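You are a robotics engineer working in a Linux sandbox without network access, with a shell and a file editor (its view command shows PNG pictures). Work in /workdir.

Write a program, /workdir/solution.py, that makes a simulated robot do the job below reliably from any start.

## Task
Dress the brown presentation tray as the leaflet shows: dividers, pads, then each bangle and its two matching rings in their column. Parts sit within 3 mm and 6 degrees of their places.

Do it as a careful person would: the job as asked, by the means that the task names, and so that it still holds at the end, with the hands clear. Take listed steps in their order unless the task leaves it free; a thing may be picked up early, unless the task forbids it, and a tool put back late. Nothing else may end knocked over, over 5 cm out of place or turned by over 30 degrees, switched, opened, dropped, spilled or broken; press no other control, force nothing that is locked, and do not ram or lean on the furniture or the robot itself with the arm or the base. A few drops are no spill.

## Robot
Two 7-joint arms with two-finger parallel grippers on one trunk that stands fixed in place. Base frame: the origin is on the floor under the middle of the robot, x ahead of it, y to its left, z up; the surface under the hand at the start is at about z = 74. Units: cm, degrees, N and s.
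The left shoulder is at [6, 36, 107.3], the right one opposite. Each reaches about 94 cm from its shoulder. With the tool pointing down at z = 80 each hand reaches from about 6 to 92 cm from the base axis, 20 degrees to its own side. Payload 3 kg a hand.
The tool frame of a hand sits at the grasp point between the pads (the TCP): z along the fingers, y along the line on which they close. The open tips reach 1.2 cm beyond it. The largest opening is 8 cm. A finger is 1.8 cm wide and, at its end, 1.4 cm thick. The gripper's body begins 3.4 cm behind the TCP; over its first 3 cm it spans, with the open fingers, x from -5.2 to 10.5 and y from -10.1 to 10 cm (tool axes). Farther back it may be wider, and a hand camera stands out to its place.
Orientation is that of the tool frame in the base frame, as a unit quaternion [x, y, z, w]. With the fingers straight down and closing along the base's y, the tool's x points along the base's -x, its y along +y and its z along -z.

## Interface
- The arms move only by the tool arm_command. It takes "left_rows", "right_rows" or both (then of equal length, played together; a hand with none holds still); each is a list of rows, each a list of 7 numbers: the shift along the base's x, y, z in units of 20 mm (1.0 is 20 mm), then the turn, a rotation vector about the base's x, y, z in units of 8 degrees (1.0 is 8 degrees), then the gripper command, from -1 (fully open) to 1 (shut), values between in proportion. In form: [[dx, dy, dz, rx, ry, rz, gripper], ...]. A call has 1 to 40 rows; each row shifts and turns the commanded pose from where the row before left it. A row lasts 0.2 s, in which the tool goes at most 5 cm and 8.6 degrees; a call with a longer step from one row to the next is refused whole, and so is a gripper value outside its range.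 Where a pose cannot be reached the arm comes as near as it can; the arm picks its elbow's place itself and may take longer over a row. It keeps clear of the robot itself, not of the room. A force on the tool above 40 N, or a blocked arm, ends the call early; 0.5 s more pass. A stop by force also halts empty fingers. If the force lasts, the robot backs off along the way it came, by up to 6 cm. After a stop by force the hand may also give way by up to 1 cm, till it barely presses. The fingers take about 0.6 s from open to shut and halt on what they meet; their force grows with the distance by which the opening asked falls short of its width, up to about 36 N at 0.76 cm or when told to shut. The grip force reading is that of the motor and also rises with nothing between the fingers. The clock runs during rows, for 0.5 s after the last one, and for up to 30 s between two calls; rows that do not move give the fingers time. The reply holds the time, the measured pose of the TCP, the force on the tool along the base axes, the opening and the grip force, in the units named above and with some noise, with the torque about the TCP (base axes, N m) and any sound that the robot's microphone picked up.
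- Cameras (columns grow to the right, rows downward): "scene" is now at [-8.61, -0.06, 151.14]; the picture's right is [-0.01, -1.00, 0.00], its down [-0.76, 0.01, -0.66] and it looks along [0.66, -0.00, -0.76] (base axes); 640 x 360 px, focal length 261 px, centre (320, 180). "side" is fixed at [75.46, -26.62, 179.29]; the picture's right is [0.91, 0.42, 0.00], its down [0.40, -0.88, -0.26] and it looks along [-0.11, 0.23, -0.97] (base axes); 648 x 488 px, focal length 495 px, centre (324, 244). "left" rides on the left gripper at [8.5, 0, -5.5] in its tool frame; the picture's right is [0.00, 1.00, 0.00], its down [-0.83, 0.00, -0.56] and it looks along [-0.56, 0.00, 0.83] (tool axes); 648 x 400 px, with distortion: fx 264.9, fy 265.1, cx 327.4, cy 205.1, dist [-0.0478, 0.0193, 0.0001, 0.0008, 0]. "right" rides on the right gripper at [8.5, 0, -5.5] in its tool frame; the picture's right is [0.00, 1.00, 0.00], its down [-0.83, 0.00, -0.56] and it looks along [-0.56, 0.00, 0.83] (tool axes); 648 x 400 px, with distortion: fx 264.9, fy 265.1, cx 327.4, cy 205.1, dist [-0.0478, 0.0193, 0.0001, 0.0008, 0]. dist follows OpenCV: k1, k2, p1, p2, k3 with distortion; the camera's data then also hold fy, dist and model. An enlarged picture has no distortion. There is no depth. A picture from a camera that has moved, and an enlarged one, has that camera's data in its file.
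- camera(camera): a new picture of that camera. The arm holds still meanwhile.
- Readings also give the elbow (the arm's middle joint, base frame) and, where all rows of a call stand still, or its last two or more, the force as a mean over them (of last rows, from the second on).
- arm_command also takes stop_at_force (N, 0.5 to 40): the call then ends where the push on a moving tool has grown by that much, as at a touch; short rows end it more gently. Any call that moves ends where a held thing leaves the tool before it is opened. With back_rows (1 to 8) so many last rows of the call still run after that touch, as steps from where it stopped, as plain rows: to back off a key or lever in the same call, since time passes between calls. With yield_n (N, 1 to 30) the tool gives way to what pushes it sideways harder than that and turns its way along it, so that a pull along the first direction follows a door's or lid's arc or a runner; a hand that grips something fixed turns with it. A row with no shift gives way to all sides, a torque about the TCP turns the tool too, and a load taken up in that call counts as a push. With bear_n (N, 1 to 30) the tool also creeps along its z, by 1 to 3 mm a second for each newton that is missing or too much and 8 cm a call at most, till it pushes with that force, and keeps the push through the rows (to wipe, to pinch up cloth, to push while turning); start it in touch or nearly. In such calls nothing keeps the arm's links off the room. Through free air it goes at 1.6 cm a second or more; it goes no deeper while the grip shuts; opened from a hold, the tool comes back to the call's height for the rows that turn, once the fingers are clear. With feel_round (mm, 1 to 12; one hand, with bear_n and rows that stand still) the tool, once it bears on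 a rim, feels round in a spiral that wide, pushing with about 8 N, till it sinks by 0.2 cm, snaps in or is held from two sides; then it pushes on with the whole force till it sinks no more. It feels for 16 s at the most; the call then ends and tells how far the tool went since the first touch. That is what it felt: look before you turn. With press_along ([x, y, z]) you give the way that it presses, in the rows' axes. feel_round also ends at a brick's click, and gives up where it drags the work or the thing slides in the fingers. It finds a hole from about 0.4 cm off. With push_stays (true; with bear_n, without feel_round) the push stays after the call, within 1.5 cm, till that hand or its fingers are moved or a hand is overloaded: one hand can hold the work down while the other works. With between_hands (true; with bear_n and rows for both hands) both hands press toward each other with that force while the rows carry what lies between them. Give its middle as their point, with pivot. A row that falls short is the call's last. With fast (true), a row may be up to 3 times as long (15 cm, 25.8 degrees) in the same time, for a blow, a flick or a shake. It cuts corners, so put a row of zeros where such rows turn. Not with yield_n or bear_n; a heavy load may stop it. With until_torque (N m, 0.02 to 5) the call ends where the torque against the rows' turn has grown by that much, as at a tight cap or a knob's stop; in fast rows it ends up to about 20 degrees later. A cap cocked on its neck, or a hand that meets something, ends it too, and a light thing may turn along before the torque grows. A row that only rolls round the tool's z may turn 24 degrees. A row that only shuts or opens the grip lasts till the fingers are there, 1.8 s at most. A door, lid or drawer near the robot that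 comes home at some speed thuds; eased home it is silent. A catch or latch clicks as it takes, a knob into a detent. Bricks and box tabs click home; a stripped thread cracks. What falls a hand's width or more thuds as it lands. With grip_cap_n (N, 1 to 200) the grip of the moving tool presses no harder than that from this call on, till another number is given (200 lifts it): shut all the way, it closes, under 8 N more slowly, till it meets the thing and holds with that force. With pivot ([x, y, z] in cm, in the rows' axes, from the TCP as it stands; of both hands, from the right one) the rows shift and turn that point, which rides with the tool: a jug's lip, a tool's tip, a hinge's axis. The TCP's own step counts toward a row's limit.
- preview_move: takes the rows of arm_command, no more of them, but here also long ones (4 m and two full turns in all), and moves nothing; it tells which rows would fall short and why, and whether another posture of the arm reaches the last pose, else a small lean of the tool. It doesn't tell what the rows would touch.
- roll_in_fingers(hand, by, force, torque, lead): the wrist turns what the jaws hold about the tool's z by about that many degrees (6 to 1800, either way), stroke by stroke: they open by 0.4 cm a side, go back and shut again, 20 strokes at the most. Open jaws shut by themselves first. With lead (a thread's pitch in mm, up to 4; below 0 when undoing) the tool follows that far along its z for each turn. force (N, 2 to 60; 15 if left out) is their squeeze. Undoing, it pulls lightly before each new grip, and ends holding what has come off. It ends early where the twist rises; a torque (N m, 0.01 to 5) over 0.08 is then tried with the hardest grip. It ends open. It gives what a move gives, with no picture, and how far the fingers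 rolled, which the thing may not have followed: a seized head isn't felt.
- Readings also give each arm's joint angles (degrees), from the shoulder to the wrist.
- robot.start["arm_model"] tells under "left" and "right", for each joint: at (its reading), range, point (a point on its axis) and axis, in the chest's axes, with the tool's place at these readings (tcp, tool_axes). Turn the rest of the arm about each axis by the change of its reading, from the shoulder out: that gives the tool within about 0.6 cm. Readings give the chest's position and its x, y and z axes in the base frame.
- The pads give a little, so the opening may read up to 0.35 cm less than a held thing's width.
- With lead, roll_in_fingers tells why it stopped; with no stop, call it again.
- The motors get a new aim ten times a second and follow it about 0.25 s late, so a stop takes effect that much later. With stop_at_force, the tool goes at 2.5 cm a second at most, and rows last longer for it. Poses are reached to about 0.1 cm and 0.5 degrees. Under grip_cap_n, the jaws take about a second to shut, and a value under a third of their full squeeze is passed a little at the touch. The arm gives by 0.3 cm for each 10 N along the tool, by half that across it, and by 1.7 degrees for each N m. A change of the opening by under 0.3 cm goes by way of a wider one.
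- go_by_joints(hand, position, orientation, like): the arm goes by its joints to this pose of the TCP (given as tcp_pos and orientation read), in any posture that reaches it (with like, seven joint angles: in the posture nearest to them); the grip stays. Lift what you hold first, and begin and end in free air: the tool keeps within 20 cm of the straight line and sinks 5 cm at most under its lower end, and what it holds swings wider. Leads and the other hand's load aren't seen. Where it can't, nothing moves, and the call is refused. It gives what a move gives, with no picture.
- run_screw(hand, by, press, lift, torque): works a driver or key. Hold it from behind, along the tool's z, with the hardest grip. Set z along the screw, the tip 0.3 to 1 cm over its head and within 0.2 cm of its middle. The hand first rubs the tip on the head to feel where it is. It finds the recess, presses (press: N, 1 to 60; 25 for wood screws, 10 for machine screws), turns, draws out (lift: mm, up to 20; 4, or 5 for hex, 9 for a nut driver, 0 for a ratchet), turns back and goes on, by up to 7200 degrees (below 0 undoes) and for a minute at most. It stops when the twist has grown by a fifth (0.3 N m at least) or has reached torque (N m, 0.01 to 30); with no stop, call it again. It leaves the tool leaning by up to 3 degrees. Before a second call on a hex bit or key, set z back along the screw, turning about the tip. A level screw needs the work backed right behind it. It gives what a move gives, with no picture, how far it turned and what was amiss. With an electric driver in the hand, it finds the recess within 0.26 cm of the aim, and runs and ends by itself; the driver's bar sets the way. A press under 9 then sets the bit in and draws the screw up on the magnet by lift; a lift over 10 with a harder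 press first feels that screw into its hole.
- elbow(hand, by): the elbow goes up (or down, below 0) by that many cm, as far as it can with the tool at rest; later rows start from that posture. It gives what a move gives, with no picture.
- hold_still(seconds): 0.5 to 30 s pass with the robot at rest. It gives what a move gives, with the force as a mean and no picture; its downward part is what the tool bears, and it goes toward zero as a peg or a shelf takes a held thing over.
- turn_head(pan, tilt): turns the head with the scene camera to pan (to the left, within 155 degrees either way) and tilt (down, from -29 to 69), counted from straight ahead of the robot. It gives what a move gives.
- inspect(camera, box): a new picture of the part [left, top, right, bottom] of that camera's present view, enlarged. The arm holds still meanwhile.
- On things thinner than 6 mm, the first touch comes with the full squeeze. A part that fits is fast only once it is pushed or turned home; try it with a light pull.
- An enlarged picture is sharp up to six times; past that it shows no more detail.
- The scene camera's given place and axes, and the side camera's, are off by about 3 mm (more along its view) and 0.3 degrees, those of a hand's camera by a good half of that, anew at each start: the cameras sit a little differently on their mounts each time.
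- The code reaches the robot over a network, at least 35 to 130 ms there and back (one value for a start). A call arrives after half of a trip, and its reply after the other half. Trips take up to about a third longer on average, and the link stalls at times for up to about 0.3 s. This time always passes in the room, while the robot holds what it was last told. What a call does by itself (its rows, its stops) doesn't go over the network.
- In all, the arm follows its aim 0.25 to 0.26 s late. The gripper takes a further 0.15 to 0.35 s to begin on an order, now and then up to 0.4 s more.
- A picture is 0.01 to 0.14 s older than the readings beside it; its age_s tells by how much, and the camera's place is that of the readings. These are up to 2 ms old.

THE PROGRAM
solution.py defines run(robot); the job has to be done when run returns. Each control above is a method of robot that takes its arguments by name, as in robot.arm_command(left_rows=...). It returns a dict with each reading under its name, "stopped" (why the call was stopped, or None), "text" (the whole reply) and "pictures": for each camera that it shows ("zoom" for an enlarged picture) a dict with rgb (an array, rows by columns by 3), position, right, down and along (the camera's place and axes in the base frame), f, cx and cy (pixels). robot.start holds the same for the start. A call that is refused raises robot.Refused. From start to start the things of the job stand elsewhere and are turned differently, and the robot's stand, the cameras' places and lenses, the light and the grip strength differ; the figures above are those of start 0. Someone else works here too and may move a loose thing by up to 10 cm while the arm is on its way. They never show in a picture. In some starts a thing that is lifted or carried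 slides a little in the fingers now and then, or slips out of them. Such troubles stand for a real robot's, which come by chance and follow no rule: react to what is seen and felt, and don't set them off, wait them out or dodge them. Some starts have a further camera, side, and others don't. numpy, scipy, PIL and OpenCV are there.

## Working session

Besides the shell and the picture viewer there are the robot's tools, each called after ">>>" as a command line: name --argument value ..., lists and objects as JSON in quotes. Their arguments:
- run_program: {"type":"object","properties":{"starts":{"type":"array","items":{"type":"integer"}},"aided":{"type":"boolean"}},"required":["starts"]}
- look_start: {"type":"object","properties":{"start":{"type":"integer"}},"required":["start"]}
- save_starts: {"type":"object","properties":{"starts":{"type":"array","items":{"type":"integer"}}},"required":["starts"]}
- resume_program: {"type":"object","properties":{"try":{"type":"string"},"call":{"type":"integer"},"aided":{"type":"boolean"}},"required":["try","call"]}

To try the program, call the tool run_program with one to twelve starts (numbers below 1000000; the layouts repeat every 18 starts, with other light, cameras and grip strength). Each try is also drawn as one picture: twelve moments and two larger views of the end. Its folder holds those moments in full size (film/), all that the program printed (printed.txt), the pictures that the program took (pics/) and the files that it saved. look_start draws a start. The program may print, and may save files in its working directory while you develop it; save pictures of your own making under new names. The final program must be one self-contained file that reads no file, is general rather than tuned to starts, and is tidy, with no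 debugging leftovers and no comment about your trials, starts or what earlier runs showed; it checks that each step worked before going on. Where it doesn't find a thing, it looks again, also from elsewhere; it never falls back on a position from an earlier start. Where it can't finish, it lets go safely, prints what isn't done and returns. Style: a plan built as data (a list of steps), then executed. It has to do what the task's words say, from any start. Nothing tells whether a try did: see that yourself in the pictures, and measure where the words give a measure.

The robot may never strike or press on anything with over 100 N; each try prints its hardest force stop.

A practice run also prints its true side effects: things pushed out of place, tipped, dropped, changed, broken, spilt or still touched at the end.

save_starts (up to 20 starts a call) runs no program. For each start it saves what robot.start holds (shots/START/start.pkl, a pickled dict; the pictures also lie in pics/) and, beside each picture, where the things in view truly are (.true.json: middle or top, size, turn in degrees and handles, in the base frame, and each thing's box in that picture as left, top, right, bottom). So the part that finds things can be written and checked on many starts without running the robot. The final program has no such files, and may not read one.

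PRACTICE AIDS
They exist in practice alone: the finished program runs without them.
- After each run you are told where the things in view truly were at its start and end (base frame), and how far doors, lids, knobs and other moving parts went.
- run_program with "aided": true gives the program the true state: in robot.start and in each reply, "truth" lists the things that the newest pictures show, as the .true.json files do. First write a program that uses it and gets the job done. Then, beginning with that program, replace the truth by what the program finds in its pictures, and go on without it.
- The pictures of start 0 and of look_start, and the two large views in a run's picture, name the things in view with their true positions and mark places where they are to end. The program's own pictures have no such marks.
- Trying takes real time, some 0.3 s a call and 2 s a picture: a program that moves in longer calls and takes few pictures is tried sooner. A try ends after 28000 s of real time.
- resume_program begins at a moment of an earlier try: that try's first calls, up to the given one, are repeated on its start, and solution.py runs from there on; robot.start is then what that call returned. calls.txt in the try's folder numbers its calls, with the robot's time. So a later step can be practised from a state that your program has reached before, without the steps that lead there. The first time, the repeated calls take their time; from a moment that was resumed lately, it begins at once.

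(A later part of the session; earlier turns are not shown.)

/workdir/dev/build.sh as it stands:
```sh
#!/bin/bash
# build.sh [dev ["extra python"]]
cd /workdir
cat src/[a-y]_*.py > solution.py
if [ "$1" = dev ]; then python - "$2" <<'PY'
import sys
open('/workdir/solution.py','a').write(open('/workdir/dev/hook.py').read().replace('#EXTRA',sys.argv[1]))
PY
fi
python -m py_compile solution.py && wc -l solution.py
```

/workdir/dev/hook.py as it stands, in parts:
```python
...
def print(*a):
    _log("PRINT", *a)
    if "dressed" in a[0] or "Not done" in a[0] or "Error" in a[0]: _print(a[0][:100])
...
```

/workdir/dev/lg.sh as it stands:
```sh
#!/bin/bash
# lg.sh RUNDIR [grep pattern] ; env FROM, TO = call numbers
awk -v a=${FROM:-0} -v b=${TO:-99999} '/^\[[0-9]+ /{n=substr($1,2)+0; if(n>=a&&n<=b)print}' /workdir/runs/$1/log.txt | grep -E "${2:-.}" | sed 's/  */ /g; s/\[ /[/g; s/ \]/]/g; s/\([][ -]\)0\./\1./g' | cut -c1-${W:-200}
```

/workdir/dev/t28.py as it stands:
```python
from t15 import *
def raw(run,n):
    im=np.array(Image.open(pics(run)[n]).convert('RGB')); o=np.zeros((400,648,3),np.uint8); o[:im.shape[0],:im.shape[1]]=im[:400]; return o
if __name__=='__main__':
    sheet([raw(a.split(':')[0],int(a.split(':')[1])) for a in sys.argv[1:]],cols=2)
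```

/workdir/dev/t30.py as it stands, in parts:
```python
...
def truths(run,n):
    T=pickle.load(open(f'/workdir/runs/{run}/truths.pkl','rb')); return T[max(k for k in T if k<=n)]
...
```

```bash
cd /workdir; W=140 dev/lg.sh 017_start2 | head -20; head -5 runs/017_start2/calls.txt; cat runs/017_start2/printed.txt | head
```

```text
[306 0s] STEP left red ring cpu 1
[312 563s] tray True [62.26 5.15 75.38] yaw -1.0 tilt .1 [.62, .63] .82
[312 563s] sight [56.8 -.62 77.07] yaw -91.0 tilt .1 q .51 est-true [-.8 -.42 1.17]
[318 573s] tray True [62.24 5.16 75.39] yaw -.9 tilt .1 [.69, .69] .83
[318 573s] tray True [62.24 5.16 75.39] yaw -.9 tilt .2 [.69, .69] .83
[318 573s] near False [56.8 -.62 77.07] yaw -91.0 tilt .1 [.33, .08] est-true [-.8 -.42 1.17]
[321 584s] feel False off [-.11 -.03 -.02] f [-.7 -.1 -.8]
[323 587s] draw right cost .9 [56.2 -.61 78.28] yaw -.9 tilt .0 [55.87 -2.24 78.28]
[325 610s] elbow right [-7.93 -40.61 136.35] [-7.72 -37.47 136.87]
[326 610s] choose left cost 9.7/1.0 pick [56.8 -.62 77.97] yaw -16.0 tilt .1 put [58.65 14.52 77.79] yaw -90.9 tilt .2 
[329 614s] TROUBLE it isn't where it was 
[329 614s] PRINT left red ring: it isn't where it was
[329 614s] STEP left red ring cpu 29
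[331 620s] choose right cost .8/0.0 pick [50.71 -23.73 76.65] yaw 60.1 tilt .0 put [58.65 14.52 77.79] yaw 89.1 tilt .2 
[334 624s] sight [50.3 -23.44 76.29] yaw .1 tilt 3.8 q .67 est-true [-.1 .06 -.11]
[336 628s] near True [50.32 -23.45 76.28] yaw .1 tilt .2 [.69, .69] est-true [-.08 .05 -.12]
[338 633s] feel False off [.04 .14 -.13] f [-.6 -.5 -.6]
[339 634s] took w 2.32 err [.16 .01 -.09] f [1.7 -.4 1.]
[341 639s] tray False [62.24 5.16 75.39] yaw -.9 tilt .2 [.17, .3] .33
[344 644s] head tray [63.86 8.97 75.42] yaw -3.8 tilt .1 [.66]
1 2.4 s arm_command
2 4.6 s arm_command
3 4.7 s camera
4 6.0 s inspect
5 7.2 s preview_move
```

View /workdir/runs/017_start2/film.png

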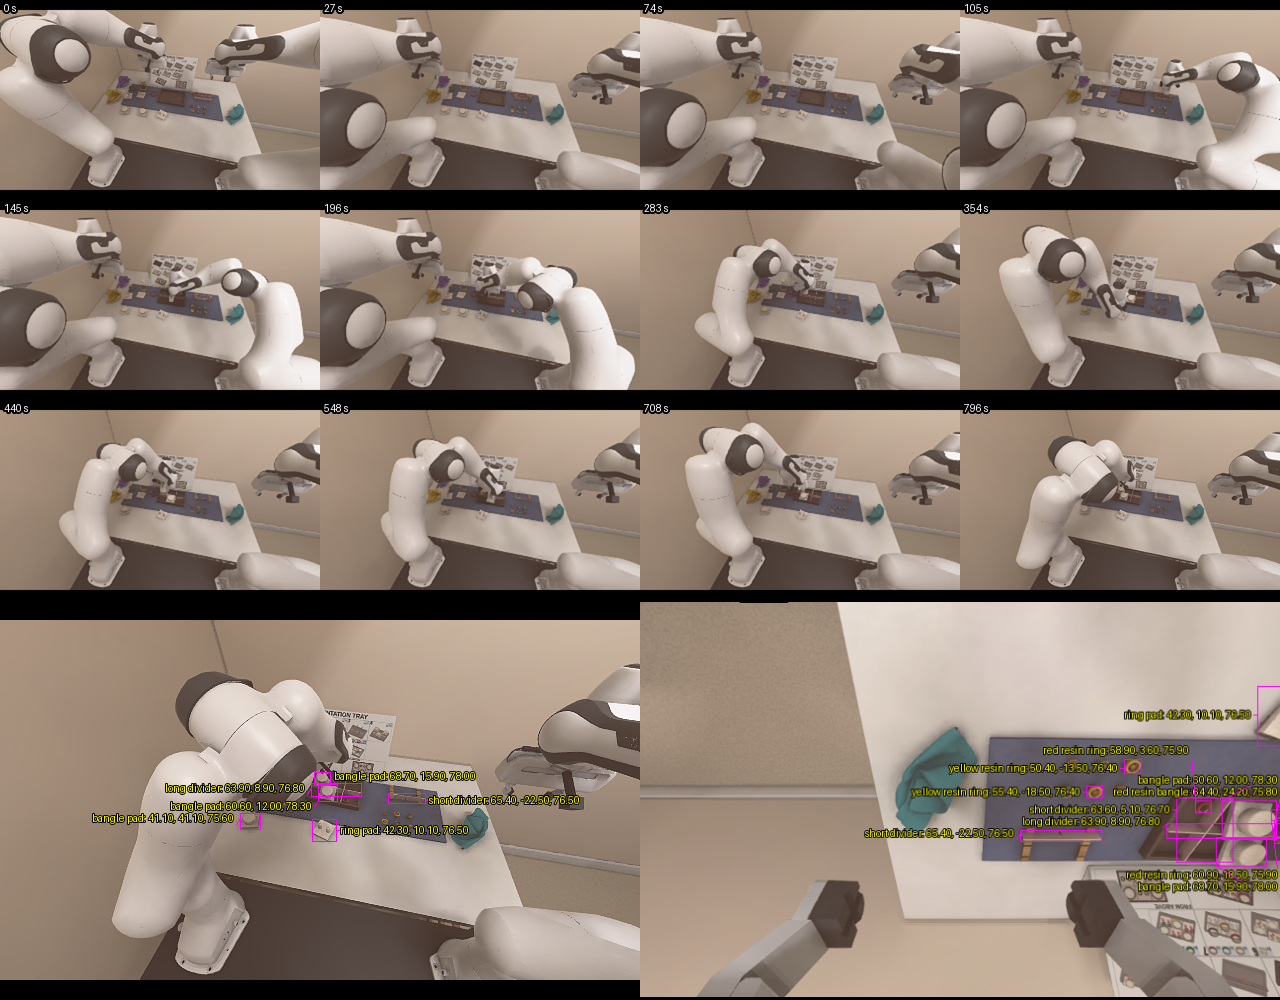

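```bash
cd /workdir; dev/build.sh dev 'DEV["troubles"]=14'
```

```text
1912 solution.py
```

>>> run_program --starts '[100,101,102,103,104,105,106,107,109,112]' --aided true

```text
start 100: the program ran to its end; ended at 690 s after 412 calls; force stops 1, the hardest at 40 N; side effects: none; picture: runs/018_start100/film.png
truly, at the start (base frame, cm): long divider middle [71.9, -22.5, 76.5], turned -90.0 degrees; short divider middle [65.5, -22.5, 76.5], turned -90.0 degrees; short divider middle [68.7, -22.5, 76.5], turned -90.0 degrees; bangle pad middle [43.9, 33.1, 76.2], turned -110.0 degrees; red resin bangle middle [68.4, 33.0, 75.8], turned 27.0 degrees; ring pad middle [54.0, 46.1, 77.0], turned 76.0 degrees; yellow resin ring middle [55.5, -18.5, 76.4], turned -90.0 degrees; yellow resin ring middle [50.5, -13.5, 76.4], turned -90.0 degrees; bangle pad middle [41.7, 7.7, 76.1], turned 130.0 degrees; green resin bangle middle [74.2, 45.2, 75.6], turned 30.0 degrees; ring pad middle [41.7, 18.2, 76.0], turned 100.0 degrees; red resin ring middle [50.5, -23.5, 76.4], turned -90.0 degrees; red resin ring middle [55.5, -13.5, 76.4], turned -90.0 degrees; bangle pad middle [64.5, 43.6, 76.6], turned 0.0 degrees; yellow resin bangle middle [79.5, 32.5, 74.8], turned 154.0 degrees; ring pad middle [54.8, 29.3, 77.0], turned -68.0 degrees
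truly, at the end (base frame, cm): long divider middle [61.9, 4.1, 76.7], turned -90.0 degrees; short divider middle [61.9, 7.9, 76.7], turned -180.0 degrees; short divider middle [62.0, 0.4, 76.7], turned -180.0 degrees; bangle pad middle [58.2, 4.1, 77.1], turned -90.0 degrees; red resin bangle middle [65.5, 11.8, 77.3], turned 28.0 degrees; ring pad middle [58.1, -3.4, 77.5], turned 90.0 degrees; yellow resin ring middle [65.6, 2.3, 76.9], turned -60.0 degrees; yellow resin ring middle [65.7, 5.9, 76.9], turned -89.0 degrees; bangle pad middle [65.6, 11.6, 77.1], turned 0.0 degrees; green resin bangle middle [65.5, -3.2, 77.3], turned -29.0 degrees; ring pad middle [65.6, 4.1, 77.5], turned 90.0 degrees; red resin ring middle [58.2, 9.9, 76.9], turned -90.0 degrees; red resin ring middle [58.2, 13.4, 76.9], turned -90.0 degrees; bangle pad middle [65.7, -3.3, 77.1], turned 0.0 degrees; yellow resin bangle middle [58.4, 4.1, 77.3], turned 154.0 degrees; ring pad middle [58.2, 11.6, 77.5], turned -90.0 degrees
The tray is dressed.

start 101: the program ran to its end; ended at 685 s after 394 calls; force stops 0; side effects: none; picture: runs/018_start101/film.png
truly, at the start (base frame, cm): long divider middle [76.9, -32.5, 76.5], turned -90.0 degrees; short divider middle [70.5, -32.5, 76.5], turned -90.0 degrees; short divider middle [73.7, -32.5, 76.5], turned -90.0 degrees; bangle pad middle [56.0, 23.1, 76.6], turned -90.0 degrees; red resin bangle middle [83.2, 37.0, 74.8], turned 97.0 degrees; ring pad middle [48.6, 34.3, 76.6], turned -151.0 degrees; yellow resin ring middle [60.5, -28.5, 76.4], turned -90.0 degrees; yellow resin ring middle [55.5, -23.5, 76.4], turned -90.0 degrees; bangle pad middle [65.0, 13.7, 76.6], turned -90.0 degrees;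 green resin bangle middle [74.3, 32.5, 75.8], turned -90.0 degrees; ring pad middle [84.3, 25.4, 76.5], turned 120.0 degrees; red resin ring middle [55.5, -33.5, 76.4], turned -90.0 degrees; red resin ring middle [60.5, -23.5, 76.4], turned -90.0 degrees; bangle pad middle [46.2, 21.8, 75.6], turned 47.0 degrees; yellow resin bangle middle [74.3, 23.5, 75.8], turned -90.0 degrees; ring pad middle [45.8, 1.7, 76.0], turned 36.0 degrees
truly, at the end (base frame, cm): long divider middle [67.7, -4.8, 76.7], turned -90.0 degrees; short divider middle [67.7, -1.0, 76.7], turned 180.0 degrees; short divider middle [67.7, -8.5, 76.7], turned 180.0 degrees; bangle pad middle [63.9, -4.7, 77.1], turned -91.0 degrees; red resin bangle middle [71.5, 2.7, 77.3], turned 97.0 degrees; ring pad middle [64.0, -12.2, 77.5], turned 90.0 degrees; yellow resin ring middle [71.4, -6.6, 76.9], turned -89.0 degrees; yellow resin ring middle [71.6, -3.0, 76.9], turned -90.0 degrees; bangle pad middle [71.5, 2.7, 77.1], turned -90.0 degrees; green resin bangle middle [71.2, -12.2, 77.3], turned -120.0 degrees; ring pad middle [71.5, -4.8, 77.5], turned 90.0 degrees; red resin ring middle [64.0, 1.0, 76.9], turned -90.0 degrees; red resin ring middle [63.9, 4.5, 76.9], turned -90.0 degrees; bangle pad middle [71.5, -12.3, 77.1], turned 90.0 degrees; yellow resin bangle middle [63.9, -4.7, 77.3], turned -89.0 degrees; ring pad middle [63.9, 2.8, 77.5], turned 90.0 degrees
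The tray is dressed.

start 102: the program ran to its end; ended at 776 s after 465 calls; force stops 0; side effects: none; picture: runs/018_start102/film.png
truly, at the start (base frame, cm): long divider middle [81.9, -27.5, 76.5], turned -90.0 degrees; short divider middle [75.5, -27.5, 76.5], turned -90.0 degrees; short divider middle [78.7, -27.5, 76.5], turned -90.0 degrees; bangle pad middle [61.0, 28.1, 76.6], turned -90.0 degrees; red resin bangle middle [52.2, 7.4, 74.8], turned 14.0 degrees; ring pad middle [57.2, 38.7, 77.0], turned -58.0 degrees; yellow resin ring middle [65.5, -23.5, 76.4], turned -90.0 degrees; yellow resin ring middle [60.5, -18.5, 76.4], turned -90.0 degrees; bangle pad middle [69.4, 24.9, 76.6], turned 0.0 degrees; green resin bangle middle [89.2, 36.3, 74.8], turned -99.0 degrees; ring pad middle [51.1, 25.4, 76.0], turned -95.0 degrees; red resin ring middle [60.5, -28.5, 76.4], turned -90.0 degrees; red resin ring middle [65.5, -18.5, 76.4], turned -90.0 degrees; bangle pad middle [72.2, 40.3, 76.6], turned 149.0 degrees; yellow resin bangle middle [80.4, 18.4, 75.8], turned -131.0 degrees; ring pad middle [54.5, -5.8, 76.7], turned -9.0 degrees
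truly, at the end (base frame, cm): long divider middle [72.4, 0.2, 76.7], turned -91.0 degrees; short divider middle [72.4, 3.9, 76.7], turned 179.0 degrees; short divider middle [72.2, -3.6, 76.7], turned 179.0 degrees; bangle pad middle [68.6, 0.3, 77.1], turned -91.0 degrees; red resin bangle middle [76.3, 7.6, 77.3], turned -18.0 degrees; ring pad middle [68.4, -7.3, 77.5], turned -91.0 degrees; yellow resin ring middle [76.0, -1.7, 76.9], turned -91.0 degrees; yellow resin ring middle [76.2, 2.0, 76.9], turned -92.0 degrees; bangle pad middle [76.3, 7.6, 77.1], turned -1.0 degrees; green resin bangle middle [75.8, -7.4, 77.3], turned -131.0 degrees; ring pad middle [76.2, 0.1, 77.5], turned -91.0 degrees; red resin ring middle [68.7, 5.9, 76.9], turned -91.0 degrees; red resin ring middle [68.8, 9.5, 76.9], turned -68.0 degrees; bangle pad middle [76.0, -7.5, 77.1], turned 89.0 degrees; yellow resin bangle middle [68.6, 0.2, 77.3], turned -133.0 degrees; ring pad middle [68.8, 7.7, 77.5], turned -91.0 degrees
The tray is dressed.

start 103: the program ran to its end; ended at 701 s after 421 calls; force stops 0; side effects: none; picture: runs/018_start103/film.png
truly, at the start (base frame, cm): long divider middle [76.9, -22.5, 76.5], turned -90.0 degrees; short divider middle [70.5, -22.5, 76.5], turned -90.0 degrees; short divider middle [73.7, -22.5, 76.5], turned -90.0 degrees; bangle pad middle [45.5, 23.1, 75.6], turned 32.0 degrees; red resin bangle middle [74.3, 24.5, 75.8], turned -90.0 degrees; ring pad middle [55.2, 34.5, 77.0], turned 67.0 degrees; yellow resin ring middle [60.5, -18.5, 76.4], turned -90.0 degrees; yellow resin ring middle [55.5, -13.5, 76.4], turned -90.0 degrees; bangle pad middle [65.0, 23.7, 76.6], turned -90.0 degrees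; green resin bangle middle [80.9, 43.0, 75.5], turned -115.0 degrees; ring pad middle [65.0, 33.1, 77.0], turned -90.0 degrees; red resin ring middle [55.5, -23.5, 76.4], turned -90.0 degrees; red resin ring middle [60.5, -13.5, 76.4], turned -90.0 degrees; bangle pad middle [68.4, 41.9, 76.6], turned -180.0 degrees; yellow resin bangle middle [81.6, 33.1, 75.4], turned 100.0 degrees; ring pad middle [49.0, 8.3, 76.7], turned 58.0 degrees
truly, at the end (base frame, cm): long divider middle [67.2, 5.1, 76.7], turned -90.0 degrees; short divider middle [67.2, 8.8, 76.7], turned 180.0 degrees; short divider middle [67.3, 1.3, 76.7], turned 180.0 degrees; bangle pad middle [63.5, 5.1, 77.1], turned 0.0 degrees; red resin bangle middle [71.0, 12.5, 77.3], turned -90.0 degrees; ring pad middle [63.5, -2.4, 77.5], turned 90.0 degrees; yellow resin ring middle [71.0, 3.2, 76.9], turned -90.0 degrees; yellow resin ring middle [71.0, 6.9, 76.9], turned -90.0 degrees; bangle pad middle [71.1, 12.5, 77.1], turned -90.0 degrees; green resin bangle middle [70.9, -2.4, 77.3], turned -146.0 degrees; ring pad middle [71.0, 5.0, 77.5], turned -91.0 degrees; red resin ring middle [63.5, 10.7, 76.9], turned -90.0 degrees; red resin ring middle [63.5, 14.4, 76.9], turned -91.0 degrees; bangle pad middle [70.9, -2.4, 77.1], turned 180.0 degrees; yellow resin bangle middle [63.4, 5.1, 77.3], turned 71.0 degrees; ring pad middle [63.5, 12.6, 77.5], turned 89.0 degrees
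The tray is dressed.

start 104: the program ran to its end; ended at 717 s after 427 calls; force stops 0; side effects: none; picture: runs/018_start104/film.png
truly, at the start (base frame, cm): long divider middle [81.9, -32.5, 76.5], turned -90.0 degrees; short divider middle [75.5, -32.5, 76.5], turned -90.0 degrees; short divider middle [78.7, -32.5, 76.5], turned -90.0 degrees; bangle pad middle [61.0, 23.1, 76.6], turned -90.0 degrees; red resin bangle middle [79.3, 14.5, 75.8], turned -90.0 degrees; ring pad middle [53.2, 33.6, 76.6], turned 106.0 degrees; yellow resin ring middle [65.5, -28.5, 76.4], turned -90.0 degrees; yellow resin ring middle [60.5, -23.5, 76.4], turned -90.0 degrees; bangle pad middle [70.0, 13.7, 76.6], turned -90.0 degrees; green resin bangle middle [88.1, 34.6, 74.8], turned -133.0 degrees; ring pad middle [70.0, 23.1, 77.0], turned -90.0 degrees; red resin ring middle [60.5, -33.5, 76.4], turned -90.0 degrees; red resin ring middle [65.5, -23.5, 76.4], turned -90.0 degrees; bangle pad middle [64.4, 34.2, 76.6], turned -19.0 degrees; yellow resin bangle middle [80.5, 25.2, 75.8], turned 87.0 degrees; ring pad middle [52.4, -8.4, 76.5], turned 56.0 degrees
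truly, at the end (base frame, cm): long divider middle [72.9, -5.2, 76.7], turned -88.0 degrees; short divider middle [72.7, -1.5, 76.7], turned -178.0 degrees; short divider middle [73.0, -8.9, 76.7], turned -178.0 degrees; bangle pad middle [69.1, -5.3, 77.1], turned -88.0 degrees; red resin bangle middle [76.4, 2.5, 77.3], turned -88.0 degrees; ring pad middle [69.4, -12.8, 77.5], turned 92.0 degrees; yellow resin ring middle [76.7, -6.8, 76.9], turned -88.0 degrees; yellow resin ring middle [76.7, -3.3, 76.9], turned -87.0 degrees; bangle pad middle [76.3, 2.4, 77.1], turned -88.0 degrees; green resin bangle middle [76.9, -12.6, 77.3], turned -146.0 degrees; ring pad middle [76.6, -5.1, 77.5], turned -88.0 degrees; red resin ring middle [68.8, 0.4, 76.9], turned -88.0 degrees; red resin ring middle [68.7, 4.0, 76.9], turned -87.0 degrees; bangle pad middle [77.0, -12.5, 77.1], turned 2.0 degrees; yellow resin bangle middle [69.1, -5.3, 77.3], turned 89.0 degrees; ring pad middle [68.8, 2.2, 77.5], turned 92.0 degrees
The tray is dressed.

start 105: the program ran to its end; ended at 730 s after 423 calls; force stops 0; side effects: none; picture: runs/018_start105/film.png
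truly, at the start (base frame, cm): long divider middle [76.9, -22.5, 76.5], turned -90.0 degrees; short divider middle [70.5, -22.5, 76.5], turned -90.0 degrees; short divider middle [73.7, -22.5, 76.5], turned -90.0 degrees; bangle pad middle [63.4, 37.6, 76.6], turned -78.0 degrees; red resin bangle middle [84.9, 34.3, 74.8], turned -180.0 degrees; ring pad middle [50.1, 43.0, 76.8], turned 117.0 degrees; yellow resin ring middle [60.5, -18.5, 76.4], turned -90.0 degrees; yellow resin ring middle [55.5, -13.5, 76.4], turned -90.0 degrees; bangle pad middle [65.0, 23.7, 76.6], turned -90.0 degrees; green resin bangle middle [76.8, 44.7, 75.8], turned -2.0 degrees; ring pad middle [48.3, 12.6, 76.6], turned -19.0 degrees; red resin ring middle [55.5, -23.5, 76.4], turned -90.0 degrees; red resin ring middle [60.5, -13.5, 76.4], turned -90.0 degrees; bangle pad middle [65.5, 46.8, 76.6], turned -90.0 degrees; yellow resin bangle middle [75.3, 27.5, 75.8], turned -150.0 degrees; ring pad middle [56.0, 23.7, 77.0], turned -90.0 degrees
truly, at the end (base frame, cm): long divider middle [67.4, 4.9, 76.7], turned -90.0 degrees; short divider middle [67.5, 8.7, 76.7], turned 180.0 degrees; short divider middle [67.4, 1.2, 76.7], turned 180.0 degrees; bangle pad middle [63.6, 4.9, 77.1], turned -90.0 degrees; red resin bangle middle [71.2, 12.5, 77.3], turned -179.0 degrees; ring pad middle [63.6, -2.5, 77.5], turned 90.0 degrees; yellow resin ring middle [71.1, 3.1, 76.9], turned -90.0 degrees; yellow resin ring middle [71.1, 6.7, 76.9], turned -91.0 degrees; bangle pad middle [71.3, 12.4, 77.1], turned -90.0 degrees; green resin bangle middle [71.0, -2.6, 77.3], turned -2.0 degrees; ring pad middle [71.1, 4.9, 77.5], turned -90.0 degrees; red resin ring middle [63.6,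 10.7, 76.9], turned -59.0 degrees; red resin ring middle [63.7, 14.3, 76.9], turned -91.0 degrees; bangle pad middle [71.2, -2.6, 77.1], turned -90.0 degrees; yellow resin bangle middle [63.7, 5.0, 77.3], turned -151.0 degrees; ring pad middle [63.7, 12.5, 77.5], turned -90.0 degrees
The tray is dressed.

start 106: the program ran to its end; ended at 650 s after 387 calls; force stops 0; side effects: none; picture: runs/018_start106/film.png
truly, at the start (base frame, cm): long divider middle [71.9, -22.5, 76.5], turned -90.0 degrees; short divider middle [65.5, -22.5, 76.5], turned -90.0 degrees; short divider middle [68.7, -22.5, 76.5], turned -90.0 degrees; bangle pad middle [45.9, 6.4, 76.5], turned 133.0 degrees; red resin bangle middle [43.1, 17.9, 74.8], turned 22.0 degrees; ring pad middle [51.6, 36.4, 77.0], turned -2.0 degrees; yellow resin ring middle [55.5, -18.5, 76.4], turned -90.0 degrees; yellow resin ring middle [50.5, -13.5, 76.4], turned -90.0 degrees; bangle pad middle [56.7, 24.4, 76.6], turned -86.0 degrees; green resin bangle middle [70.7, 45.6, 75.8], turned -111.0 degrees; ring pad middle [60.0, 33.1, 77.0], turned -90.0 degrees; red resin ring middle [50.5, -23.5, 76.4], turned -90.0 degrees; red resin ring middle [55.5, -13.5, 76.4], turned -90.0 degrees; bangle pad middle [60.0, 42.5, 76.6], turned -90.0 degrees; yellow resin bangle middle [71.5, 33.9, 75.8], turned 33.0 degrees; ring pad middle [40.6, 36.1, 76.0], turned -38.0 degrees
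truly, at the end (base frame, cm): long divider middle [63.0, 5.0, 76.7], turned -90.0 degrees; short divider middle [63.0, 8.8, 76.7], turned -180.0 degrees; short divider middle [63.0, 1.3, 76.7], turned -180.0 degrees; bangle pad middle [59.3, 5.1, 77.1], turned 90.0 degrees; red resin bangle middle [66.7, 12.6, 77.3], turned -23.0 degrees; ring pad middle [66.8, 5.1, 77.5], turned -90.0 degrees; yellow resin ring middle [66.9, 3.3, 76.9], turned -90.0 degrees; yellow resin ring middle [66.8, 7.0, 76.9], turned -90.0 degrees; bangle pad middle [66.7, 12.6, 77.1], turned -90.0 degrees; green resin bangle middle [66.7, -2.5, 77.3], turned -111.0 degrees; ring pad middle [59.3, 12.5, 77.5], turned -90.0 degrees; red resin ring middle [59.4, 10.6, 76.9], turned -90.0 degrees; red resin ring middle [59.3, 14.4, 76.9], turned -89.0 degrees; bangle pad middle [66.8, -2.5, 77.1], turned -90.0 degrees; yellow resin bangle middle [59.2, 5.0, 77.3], turned 33.0 degrees; ring pad middle [59.4, -2.5, 77.5], turned -90.0 degrees
The tray is dressed.

start 107: the program ran to its end; ended at 221 s after 121 calls; force stops 0; side effects: none; picture: runs/018_start107/film.png
truly, at the start (base frame, cm): long divider middle [81.9, -22.5, 76.5], turned -90.0 degrees; short divider middle [75.5, -22.5, 76.5], turned -90.0 degrees; short divider middle [78.7, -22.5, 76.5], turned -90.0 degrees; bangle pad middle [57.0, 27.6, 76.6], turned 5.0 degrees; red resin bangle middle [80.6, 23.6, 75.8], turned -50.0 degrees; ring pad middle [58.0, 44.7, 77.0], turned 42.0 degrees; yellow resin ring middle [65.5, -18.5, 76.4], turned -90.0 degrees; yellow resin ring middle [60.5, -13.5, 76.4], turned -90.0 degrees; bangle pad middle [68.5, 29.8, 76.6], turned -69.0 degrees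; green resin bangle middle [85.7, 42.8, 75.5], turned -110.0 degrees; ring pad middle [53.9, 13.7, 76.7], turned -38.0 degrees; red resin ring middle [60.5, -23.5, 76.4], turned -90.0 degrees; red resin ring middle [65.5, -13.5, 76.4], turned -90.0 degrees; bangle pad middle [69.2, 45.0, 76.6], turned -104.0 degrees; yellow resin bangle middle [79.3, 33.5, 75.8], turned -90.0 degrees; ring pad middle [57.9, -5.2, 77.0], turned -136.0 degrees
truly, at the end (base frame, cm): long divider middle [69.0, 29.5, 76.7], turned -90.0 degrees; short divider middle [76.9, 1.0, 76.2], turned -91.0 degrees; short divider middle [78.6, -22.5, 76.5], turned -90.0 degrees; bangle pad middle [56.9, 27.6, 76.6], turned 5.0 degrees; red resin bangle middle [82.1, 29.5, 75.8], turned -72.0 degrees; ring pad middle [58.0, 44.7, 77.0], turned 42.0 degrees; yellow resin ring middle [65.4, -18.5, 76.4], turned -90.0 degrees; yellow resin ring middle [60.4, -13.5, 76.4], turned -90.0 degrees; bangle pad middle [67.6, 45.1, 76.6], turned -90.0 degrees; green resin bangle middle [86.9, 43.3, 75.4], turned -114.0 degrees; ring pad middle [53.9, 13.7, 76.7], turned -38.0 degrees; red resin ring middle [60.4, -23.5, 76.4], turned -90.0 degrees; red resin ring middle [65.4, -13.5, 76.4], turned -90.0 degrees; bangle pad middle [68.4, 51.4, 75.6], turned -90.0 degrees; yellow resin bangle middle [80.7, 41.1, 75.8], turned -111.0 degrees; ring pad middle [57.9, -5.2, 77.0], turned -136.0 degrees

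start 109: the program ran to its end; ended at 877 s after 460 calls; force stops 0; side effects: none; picture: runs/018_start109/film.png
truly, at the start (base frame, cm): long divider middle [86.9, -22.5, 76.5], turned -90.0 degrees; short divider middle [80.5, -22.5, 76.5], turned -90.0 degrees; short divider middle [83.7, -22.5, 76.5], turned -90.0 degrees; bangle pad middle [55.9, 21.4, 75.6], turned -121.0 degrees; red resin bangle middle [86.4, 26.3, 75.8], turned -57.0 degrees; ring pad middle [55.8, 35.3, 76.0], turned 104.0 degrees; yellow resin ring middle [70.5, -18.5, 76.4], turned -90.0 degrees; yellow resin ring middle [65.5, -13.5, 76.4], turned -90.0 degrees; bangle pad middle [62.9, 8.3, 76.6], turned 45.0 degrees; green resin bangle middle [84.3, 42.5, 75.8], turned -90.0 degrees; ring pad middle [75.0, 33.1, 77.0], turned -90.0 degrees; red resin ring middle [65.5, -23.5, 76.4], turned -90.0 degrees; red resin ring middle [70.5, -13.5, 76.4], turned -90.0 degrees; bangle pad middle [75.0, 42.5, 76.6], turned -90.0 degrees; yellow resin bangle middle [92.6, 39.5, 75.3], turned 91.0 degrees; ring pad middle [66.0, 23.7, 77.0], turned -90.0 degrees
truly, at the end (base frame, cm): long divider middle [77.6, 4.7, 76.7], turned -91.0 degrees; short divider middle [77.7, 8.4, 76.7], turned 179.0 degrees; short divider middle [77.6, 0.9, 76.7], turned 179.0 degrees; bangle pad middle [73.9, 4.7, 77.1], turned -91.0 degrees; red resin bangle middle [81.3, 12.2, 77.3], turned -87.0 degrees; ring pad middle [73.8, -2.8, 77.5], turned 89.0 degrees; yellow resin ring middle [81.3, 2.8, 76.9], turned -90.0 degrees; yellow resin ring middle [81.4, 6.4, 76.9], turned -90.0 degrees; bangle pad middle [81.4, 12.1, 77.1], turned -1.0 degrees; green resin bangle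 middle [81.2, -2.8, 77.3], turned -135.0 degrees; ring pad middle [81.4, 4.6, 77.5], turned -91.0 degrees; red resin ring middle [73.9, 10.4, 76.9], turned -134.0 degrees; red resin ring middle [73.9, 14.0, 76.9], turned -116.0 degrees; bangle pad middle [81.3, -2.9, 77.1], turned -91.0 degrees; yellow resin bangle middle [101.5, 38.3, 74.8], turned 92.0 degrees; ring pad middle [73.9, 12.2, 77.5], turned -91.0 degrees

start 112: the program ran to its end; ended at 747 s after 429 calls; force stops 0; side effects: none; picture: runs/018_start112/film.png
truly, at the start (base frame, cm): long divider middle [81.9, -32.5, 76.5], turned -90.0 degrees; short divider middle [75.5, -32.5, 76.5], turned -90.0 degrees; short divider middle [78.7, -32.5, 76.5], turned -90.0 degrees; bangle pad middle [57.7, 21.8, 76.6], turned 176.0 degrees; red resin bangle middle [78.9, 20.1, 75.8], turned 177.0 degrees; ring pad middle [58.1, 32.2, 77.0], turned -113.0 degrees; yellow resin ring middle [65.5, -28.5, 76.4], turned -90.0 degrees; yellow resin ring middle [60.5, -23.5, 76.4], turned -90.0 degrees; bangle pad middle [70.0, 13.7, 76.6], turned -90.0 degrees; green resin bangle middle [85.9, 34.8, 75.5], turned 121.0 degrees; ring pad middle [70.0, 23.1, 77.0], turned -90.0 degrees; red resin ring middle [60.5, -33.5, 76.4], turned -90.0 degrees; red resin ring middle [65.5, -23.5, 76.4], turned -90.0 degrees; bangle pad middle [70.0, 32.5, 76.6], turned -90.0 degrees; yellow resin bangle middle [88.9, 22.2, 74.8], turned -51.0 degrees; ring pad middle [54.0, 9.9, 76.6], turned 81.0 degrees
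truly, at the end (base frame, cm): long divider middle [72.7, -4.2, 76.7], turned -91.0 degrees; short divider middle [72.8, -0.4, 76.7], turned 179.0 degrees; short divider middle [72.6, -8.0, 76.7], turned 179.0 degrees; bangle pad middle [69.0, -4.1, 77.1], turned 179.0 degrees; red resin bangle middle [76.6, 3.2, 77.3], turned 176.0 degrees; ring pad middle [68.9, -11.7, 77.5], turned -91.0 degrees; yellow resin ring middle [76.4, -6.1, 76.9], turned -91.0 degrees; yellow resin ring middle [76.4, -2.4, 76.9], turned -91.0 degrees; bangle pad middle [76.6, 3.2, 77.1], turned -91.0 degrees; green resin bangle middle [76.3, -11.7, 77.3], turned 90.0 degrees; ring pad middle [76.4, -4.2, 77.5], turned -91.0 degrees; red resin ring middle [69.2, 1.5, 76.9], turned -90.0 degrees; red resin ring middle [69.2, 5.1, 76.9], turned -91.0 degrees; bangle pad middle [76.3, -11.7, 77.1], turned -91.0 degrees; yellow resin bangle middle [69.0, -4.1, 77.3], turned -51.0 degrees; ring pad middle [69.1, 3.4, 77.5], turned 89.0 degrees
The tray is dressed.
```

```bash
cd /workdir; W=170 dev/lg.sh 018_start107 | grep -v "PRINT" | head -70
```

```text
[4 5s] head tray [73.17 5.21 75.52] yaw -.0 tilt .2 [.57]
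[4 5s] tray [73.17 5.21 75.52] yaw -.0 tilt .2 mat [70.95 4.55 74.02] yaw -.1 tilt .2 leaflet [89.06 9.61 74.77] yaw .1 tilt 23.6
[16 21s] calib [72.4 5. 75.51] yaw -.1 tilt .1 q .87 [.12 .03 -.28 .04 -.02 .03]
[17 23s] elbow left [32.31 35.39 126.76] [30.66 30.54 128.43]
[30 43s] calib [72.47 4.92 75.38] yaw -.2 tilt .2 q .82 [.08 -.12 .55 .27 -.07 .17]
[31 46s] elbow right [34.15 -31.85 123.88] [29.96 -24.95 126.2]
[34 51s] head tray [73.17 5.22 75.52] yaw -.0 tilt .2 [.57]
[40 51s] survey 18 rb 80,24 .76; cr 58,-5 .73; cr 54,14 .63; ps 78,-23 .82; ps 75,-23 .73; pl 82,-23 .59; yr 65,-19 .67; yr 60,-14 .67; rr 60,-24 .61; rr 65,-14 .60; cb 6
[40 51s] STEP long divider cpu 35
[41 51s] choose right cost 1.5/0.0 pick [81.72 -22.62 77.47] yaw 89.0 tilt .7 put [72.47 4.92 77.48] yaw 89.8 tilt .2 
[44 85s] sight [81.9 -22.59 75.15] yaw 89.8 tilt 1.1 q .70 est-true [-.02 -.1 -.1]
[46 91s] near True [81.83 -22.6 75.18] yaw 89.8 tilt .2 [.74, .91] est-true [-.07 -.1 -.07]
[48 95s] feel False off [-.07 .19 .08] f [.3 .3 -.4]
[49 97s] took w .23 err [.18 .04 .1] f [1.6 -.4 .1]
[51 101s] tray True [72.4 4.9 75.39] yaw -.3 tilt .1 [.91, .87] .53
[52 101s] held [.01 .05 .15 -.18 .17 -.17] w .23 [.7, .7] est-true [-.06 -.03 .02]
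[54 104s] feel True off [.11 .16 2.26] f [.3 -.2 .3]
[55 107s] feel: ['first touch: [-.03, .0, -.79]'] True
[56 113s] feel: ['rst touch: [-.14, -.08, -.92]'] True
[56 113s] pressed True off [-.01 .11 .1] [-.35 1.56 .25]
[60 117s] tray True [72.41 5.01 75.39] yaw .1 tilt .1 [.7, .86] .64
[63 121s] tray True [72.42 4.97 75.4] yaw .1 tilt .1 [.86, .77] .88
[63 121s] in_place long divider True [.01 .02 . -.02 .01 -.06] q .77 
[63 121s] STEP left short divider cpu 38
[64 121s] choose right cost 1.8/0.0 pick [75.32 -24.67 77.38] yaw 89.1 tilt .7 put [70.41 8.71 77.5] yaw .1 tilt .1 
[67 125s] sight [75.43 -22.6 75.16] yaw 89.7 tilt .4 q .76 est-true [.02 -.1 -.09]
[69 130s] near True [75.4 -22.6 75.16] yaw 89.8 tilt .2 [.82, .93] est-true [. -.1 -.09]
[71 135s] feel False off [-.02 -.15 -.2] f [.1 . -.1]
[72 136s] took w .27 err [-.15 -. -.19] f [.1 -.4 1.]
[74 140s] tray False [72.42 4.97 75.4] yaw .1 tilt .1 [.22, .29] .48
[87 152s] head tray [92.11 6.22 75.38] yaw -1.2 tilt .0 [.51]
[87 152s] AGAIN moved True [92.11 6.22 75.38] yaw -1.2 tilt .0 [.51]
[91 166s] feel True off [-.03 .18 1.61] f [.6 . 1.9]
[91 166s] aside [76.99 .73 75.31] yaw 88.4 tilt .6
[94 170s] TROUBLE the right arm fell short 
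[94 170s] STEP left short divider cpu 45
[94 170s] TROUBLE no hand can bring it there 
[94 170s] STEP left short divider cpu 46
[98 180s] sight [76.83 1.04 74.95] yaw 88.4 tilt .6 q .78 est-true [-.09 .04 .]
[98 180s] TROUBLE no hand can bring it there 
[98 180s] STEP left short divider cpu 49
[101 184s] sight [76.8 1.06 74.97] yaw 88.4 tilt .6 q .77 est-true [-.12 .06 .02]
[101 184s] TROUBLE no hand can bring it there 
[101 184s] STEP left short divider cpu 53
[103 184s] sight [76.81 1.06 74.96] yaw 88.4 tilt .6 q .76 est-true [-.1 .06 .01]
[103 184s] TROUBLE no hand can bring it there 
[103 184s] STEP left short divider cpu 56
[105 184s] sight [76.81 1.06 74.96] yaw 88.4 tilt .6 q .77 est-true [-.1 .06 .01]
[105 184s] TROUBLE no hand can bring it there 
[105 184s] STEP left short divider cpu 60
[107 184s] sight [76.81 1.06 74.96] yaw 88.4 tilt .6 q .76 est-true [-.1 .06 .01]
[107 184s] TROUBLE no hand can bring it there 
[107 184s] STEP left short divider cpu 63
[109 184s] sight [76.81 1.06 74.96] yaw 88.4 tilt .6 q .77 est-true [-.11 .06 .01]
[109 184s] TROUBLE no hand can bring it there 
[109 184s] STEP right short divider cpu 67
[111 184s] sight [76.81 1.06 74.96] yaw 88.4 tilt .6 q .77 est-true [-.1 .06 .01]
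[111 184s] TROUBLE no hand can bring it there 
[111 184s] STEP right short divider cpu 70
[113 184s] sight [76.81 1.06 74.97] yaw 88.4 tilt .6 q .76 est-true [-.11 .06 .02]
[113 184s] TROUBLE no hand can bring it there 
[113 184s] STEP right short divider cpu 73
[115 184s] sight [76.81 1.06 74.95] yaw 88.4 tilt .6 q .76 est-true [-.1 .06 .]
[115 184s] TROUBLE no hand can bring it there 
[115 184s] STEP right short divider cpu 77
[117 184s] sight [76.81 1.06 74.96] yaw 88.4 tilt .6 q .76 est-true [-.11 .06 .01]
[117 184s] TROUBLE no hand can bring it there 
[117 184s] STEP right short divider cpu 80
[119 184s] sight [76.81 1.06 74.96] yaw 88.4 tilt .6 q .76 est-true [-.11 .06 .01]
[119 184s] TROUBLE no hand can bring it there 
```

View /workdir/runs/018_start107/film.png

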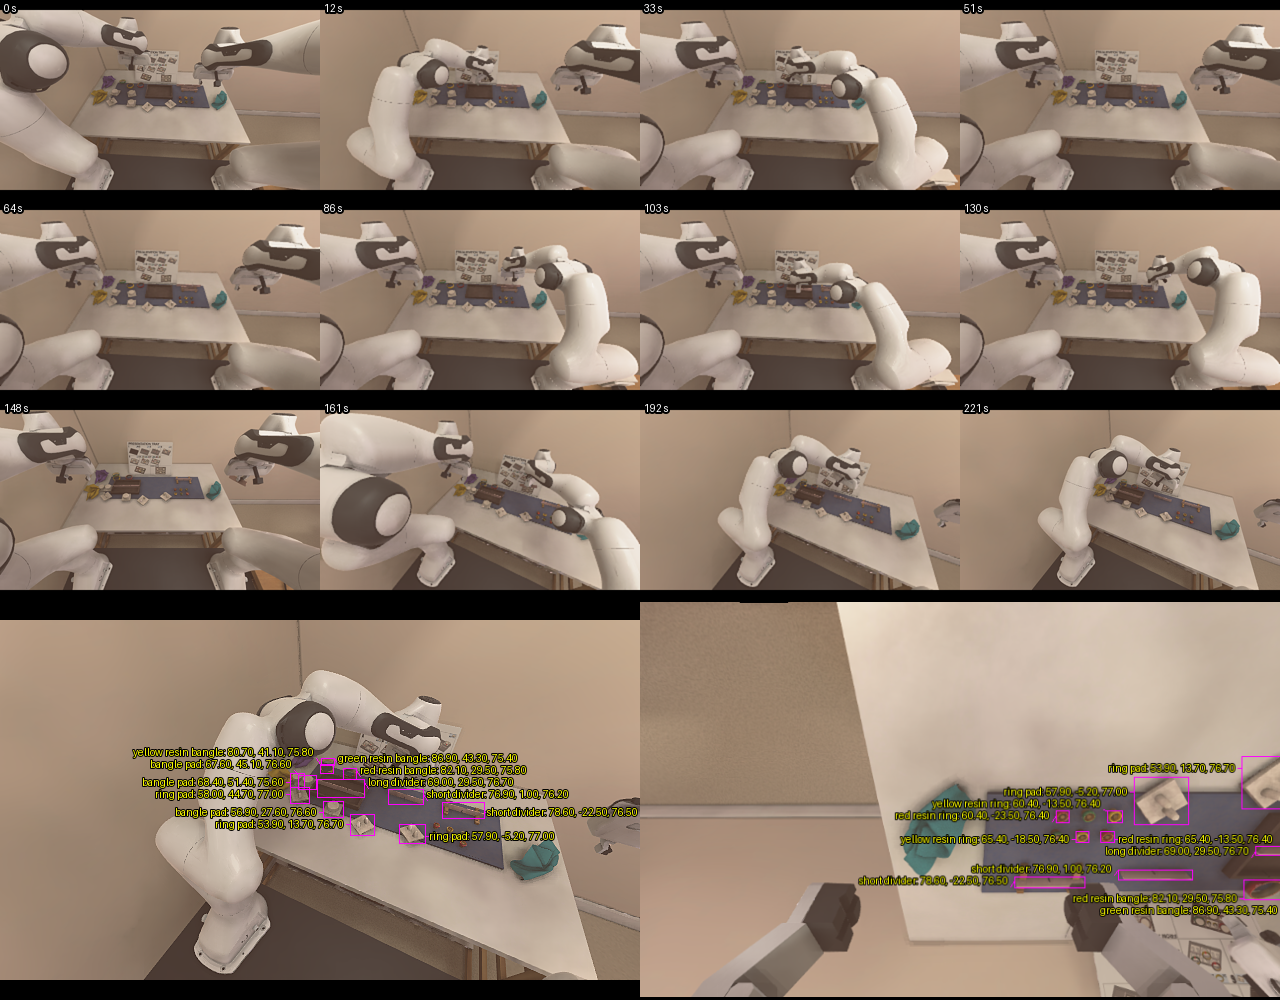

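```bash
cd /workdir/dev; sed -n '69,76p' ../runs/018_start107/calls.txt; python - <<'E'
from t30 import *
for n in (63,69,74): print(n,[(t['name'],t['centre'],t.get('yaw'),t.get('tilt')) for t in truths('018_start107',n) if 'divider' in t['name']])
E
python t28.py 018_start107:69 018_start107:74; ls ../runs/018_start107/film
```

```text
69 130.1 s camera
70 131.1 s arm_command
71 134.6 s arm_command
72 135.6 s arm_command
73 140.1 s arm_command
74 140.2 s camera
75 145.1 s arm_command
76 145.2 s camera
63 [('long divider', [72.5, 5.1, 76.7], -90.0, 0), ('short divider', [75.4, -22.5, 76.5], -90.0, 0), ('short divider', [78.6, -22.5, 76.5], -90.0, 0)]
69 [('long divider', [72.5, 5.1, 76.7], -90.0, 0), ('short divider', [75.4, -22.5, 76.5], -90.0, 0), ('short divider', [78.6, -22.5, 76.5], -90.0, 0)]
74 [('long divider', [69.0, 29.5, 76.7], -90.0, 0), ('short divider', [70.3, 10.8, 80.9], -90.0, 24), ('short divider', [78.6, -22.5, 76.5], -90.0, 0)]
00_0s.png
01_12s.png
02_33s.png
03_51s.png
04_64s.png
05_86s.png
06_103s.png
07_130s.png
08_148s.png
09_161s.png
10_192s.png
11_221s.png
```

View /workdir/dev/m1.png

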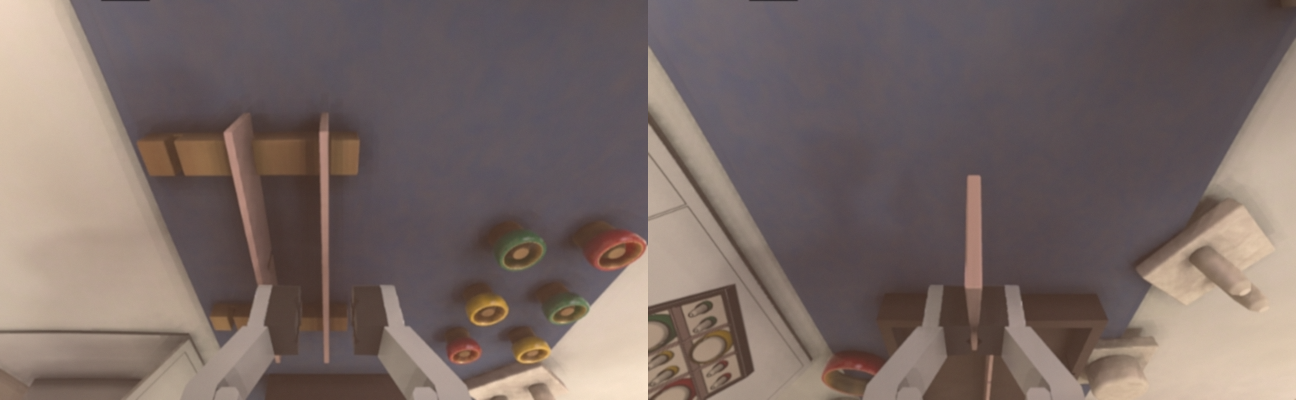

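```bash
cd /workdir; W=175 dev/lg.sh 018_start109 | grep -v "PRINT" | awk '/STEP yellow bangle/{p=1} p' | head -44; echo; W=230 dev/lg.sh 018_start100 | grep -B9 -A8 "STOP" | head -40; for r in runs/018*; do echo $r $(grep -c TROUBLE $r/log.txt); done | tr '\n' ' '
```

```text
[241 447s] STEP yellow bangle cpu 71
[242 447s] choose left cost 30.3/4.8 pick [92.89 39.89 75.35] yaw 179.7 tilt 38.5 put [73.43 4.19 80.02] yaw -135.5 tilt 48.0 
[244 453s] sight [92.61 39.43 75.5] yaw -.1 tilt 8.7 q .70 est-true [.01 -.07 .2] TILT 9 z 75.3
[246 455s] near True [92.6 39.44 75.5] yaw -.1 tilt 9.8 [.71, .76] est-true [. -.06 .2] TILT 9 z 75.3
[247 455s] choose left cost 10.0/4.0 pick [92.24 39.34 76.15] yaw -165.3 tilt 30.2 put [73.49 4.24 79.99] yaw -135.4 tilt 40.0 
[249 460s] near False [92.6 39.44 75.5] yaw -.1 tilt 9.8 [.49, .05] est-true [8.3 -3.06 -.3]
[250 460s] choose left cost 10.0/4.0 pick [92.24 39.34 76.15] yaw -165.3 tilt 30.2 put [73.49 4.24 79.99] yaw -135.4 tilt 40.0 
[252 464s] sight [101.52 38.23 74.84] yaw -.1 tilt .2 q .75 est-true [.02 -.07 .04]
[252 464s] TROUBLE no hand can bring it there 
[252 464s] STEP yellow bangle cpu 80
[255 473s] sight [101.42 38.22 74.95] yaw -.1 tilt .9 q .63 est-true [-.08 -.08 .15]
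[255 473s] TROUBLE no hand can bring it there 
[255 473s] STEP yellow bangle cpu 88
[257 473s] sight [101.47 38.22 74.91] yaw -.1 tilt .4 q .64 est-true [-.03 -.08 .11]
[257 473s] TROUBLE no hand can bring it there 
[257 473s] STEP yellow bangle cpu 95
[259 473s] sight [101.42 38.21 74.95] yaw -.1 tilt 1.0 q .64 est-true [-.08 -.09 .15]
[259 473s] TROUBLE no hand can bring it there 
[259 473s] STEP yellow bangle cpu 102
[261 473s] sight [101.42 38.22 74.94] yaw -.1 tilt 1.0 q .64 est-true [-.08 -.08 .14]
[261 473s] TROUBLE no hand can bring it there 
[261 473s] STEP yellow bangle cpu 108
[263 473s] sight [101.44 38.21 74.93] yaw -.1 tilt 1.0 q .65 est-true [-.06 -.09 .13]
[263 473s] TROUBLE no hand can bring it there 
[263 473s] STEP yellow bangle cpu 114
[265 473s] sight [101.44 38.22 74.94] yaw -.1 tilt 1.0 q .64 est-true [-.06 -.08 .14]
[265 473s] TROUBLE no hand can bring it there 
[265 473s] STEP yellow bangle cpu 121
[267 473s] sight [101.42 38.23 74.95] yaw -.1 tilt 1.0 q .64 est-true [-.08 -.07 .15]
[267 473s] TROUBLE no hand can bring it there 
[267 473s] STEP green bangle cpu 129
[268 473s] choose left cost 4.5/1.6 pick [84.23 42.57 76.49] yaw 14.9 tilt 15.4 put [81.1 -2.87 79.76] yaw -30.4 tilt 15.9 
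[270 524s] sight [84.33 42.43 75.87] yaw -.1 tilt 1.4 q .65 est-true [.03 -.07 .07]
[272 526s] near True [84.34 42.42 75.9] yaw -.1 tilt .5 [.6, .64] est-true [.04 -.08 .1]
[274 531s] feel False off [. .06 .13] f [-.8 -.9 .3]
[275 533s] took w 6.45 err [.05 .06 .12] f [.7 .3 -.8]
[277 538s] tray True [77.55 4.58 75.63] yaw -.4 tilt .1 [.64, .9] .37
[277 538s] held [.11 -.09 . .17 -1.14 -.] w 6.45 [.71, .71] est-true [.04 -.15 .1]
[279 542s] feel True off [-.06 -.04 1.52] f [1.4 -.1 .6]
[279 542s] pressed True off [-.06 -.04 1.12] [.26 -.13 .08]
[284 548s] tray True [77.56 4.56 75.62] yaw -.3 tilt .0 [.71, .88] .41
[284 548s] in_place green bangle True [-.08 . -.03 .02 -.02 .] q .61 TRUE [-.02 .11 .]
[284 548s] STEP left red ring cpu 132
[285 548s] choose left cost 4.1/2.4 pick [70.35 -13.62 76.75] yaw -.1 tilt 13.7 put [73.84 14. 78.4] yaw -75.3 tilt 24.0 

[110 188s] choose left cost 3.8/0.0 pick [41.63 7.81 76.8] yaw -4.6 tilt 7.5 put [65.95 12.32 78.37] yaw -135.1 tilt .1 
[112 191s] sight [42.08 7.79 74.38] yaw 40.6 tilt 6.2 q .63 est-true [.2 .09 -.09] TILT 6 z 76.1
[114 194s] near True [41.85 7.82 74.58] yaw 40.7 tilt 6.4 [.59, .63] est-true [-.04 .11 .11] TILT 6 z 76.1
[116 198s] feel False off [.02 -.2 .05] f [-.1 -.4 .2]
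[117 200s] took w 4.65 err [.1 -.14 .06] f [-1.2 -.2 -.2]
[119 205s] tray True [62.23 4.9 75.57] yaw .0 tilt .0 [.69, .69] .46
[119 205s] held [.12 .01 -.03 -.11 -.44 -.19] w 4.65 [.64, .64] est-true [-.05 .01 .07]
[121 211s] feel True off [.1 -.18 .38] f [.2 .1 .5]
[121 211s] pressed True off [.1 -.18 -.02] [-.06 -.11 -.05]
[122 212s] STOP stopped in row 1 (left hand): the force on the tool passed its limit at 40 N (the readings are from after the stop); the commanded pose is now the measured one
[125 215s] tray True [61.99 4.65 75.6] yaw .4 tilt .1 [.68, .68] .84
[125 215s] in_place left bangle pad True [.01 -.08 -. . -.01 -.01] q .76 TRUE [-.05 -.05 -.04]
[125 215s] STEP middle bangle pad cpu 47
[126 215s] choose left cost 4.3/0.0 pick [43.72 33.46 76.95] yaw -155.1 tilt 9.5 put [58.24 4.62 78.5] yaw -134.6 tilt .1 
[127 217s] elbow left [33.83 42.28 123.26] [30.01 32.07 128.68]
[129 220s] sight [43.82 33.16 74.74] yaw 69.0 tilt 5.1 q .56 est-true [.06 .11 .17] TILT 8 z 76.2
[130 220s] choose left cost 3.8/0.0 pick [44.06 33.25 77.63] yaw -156.0 tilt 5.1 put [58.24 4.62 78.5] yaw -134.6 tilt .1 
[132 222s] near True [44. 33.11 74.55] yaw 70.1 tilt 6.6 [.54, .6] est-true [-.09 .04 -.02] TILT 8 z 76.2
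runs/018_start100 0 runs/018_start101 0 runs/018_start102 3 runs/018_start103 1 runs/018_start104 0 runs/018_start105 1 runs/018_start106 0 runs/018_start107 14 runs/018_start109 14 runs/018_start112 0 
```

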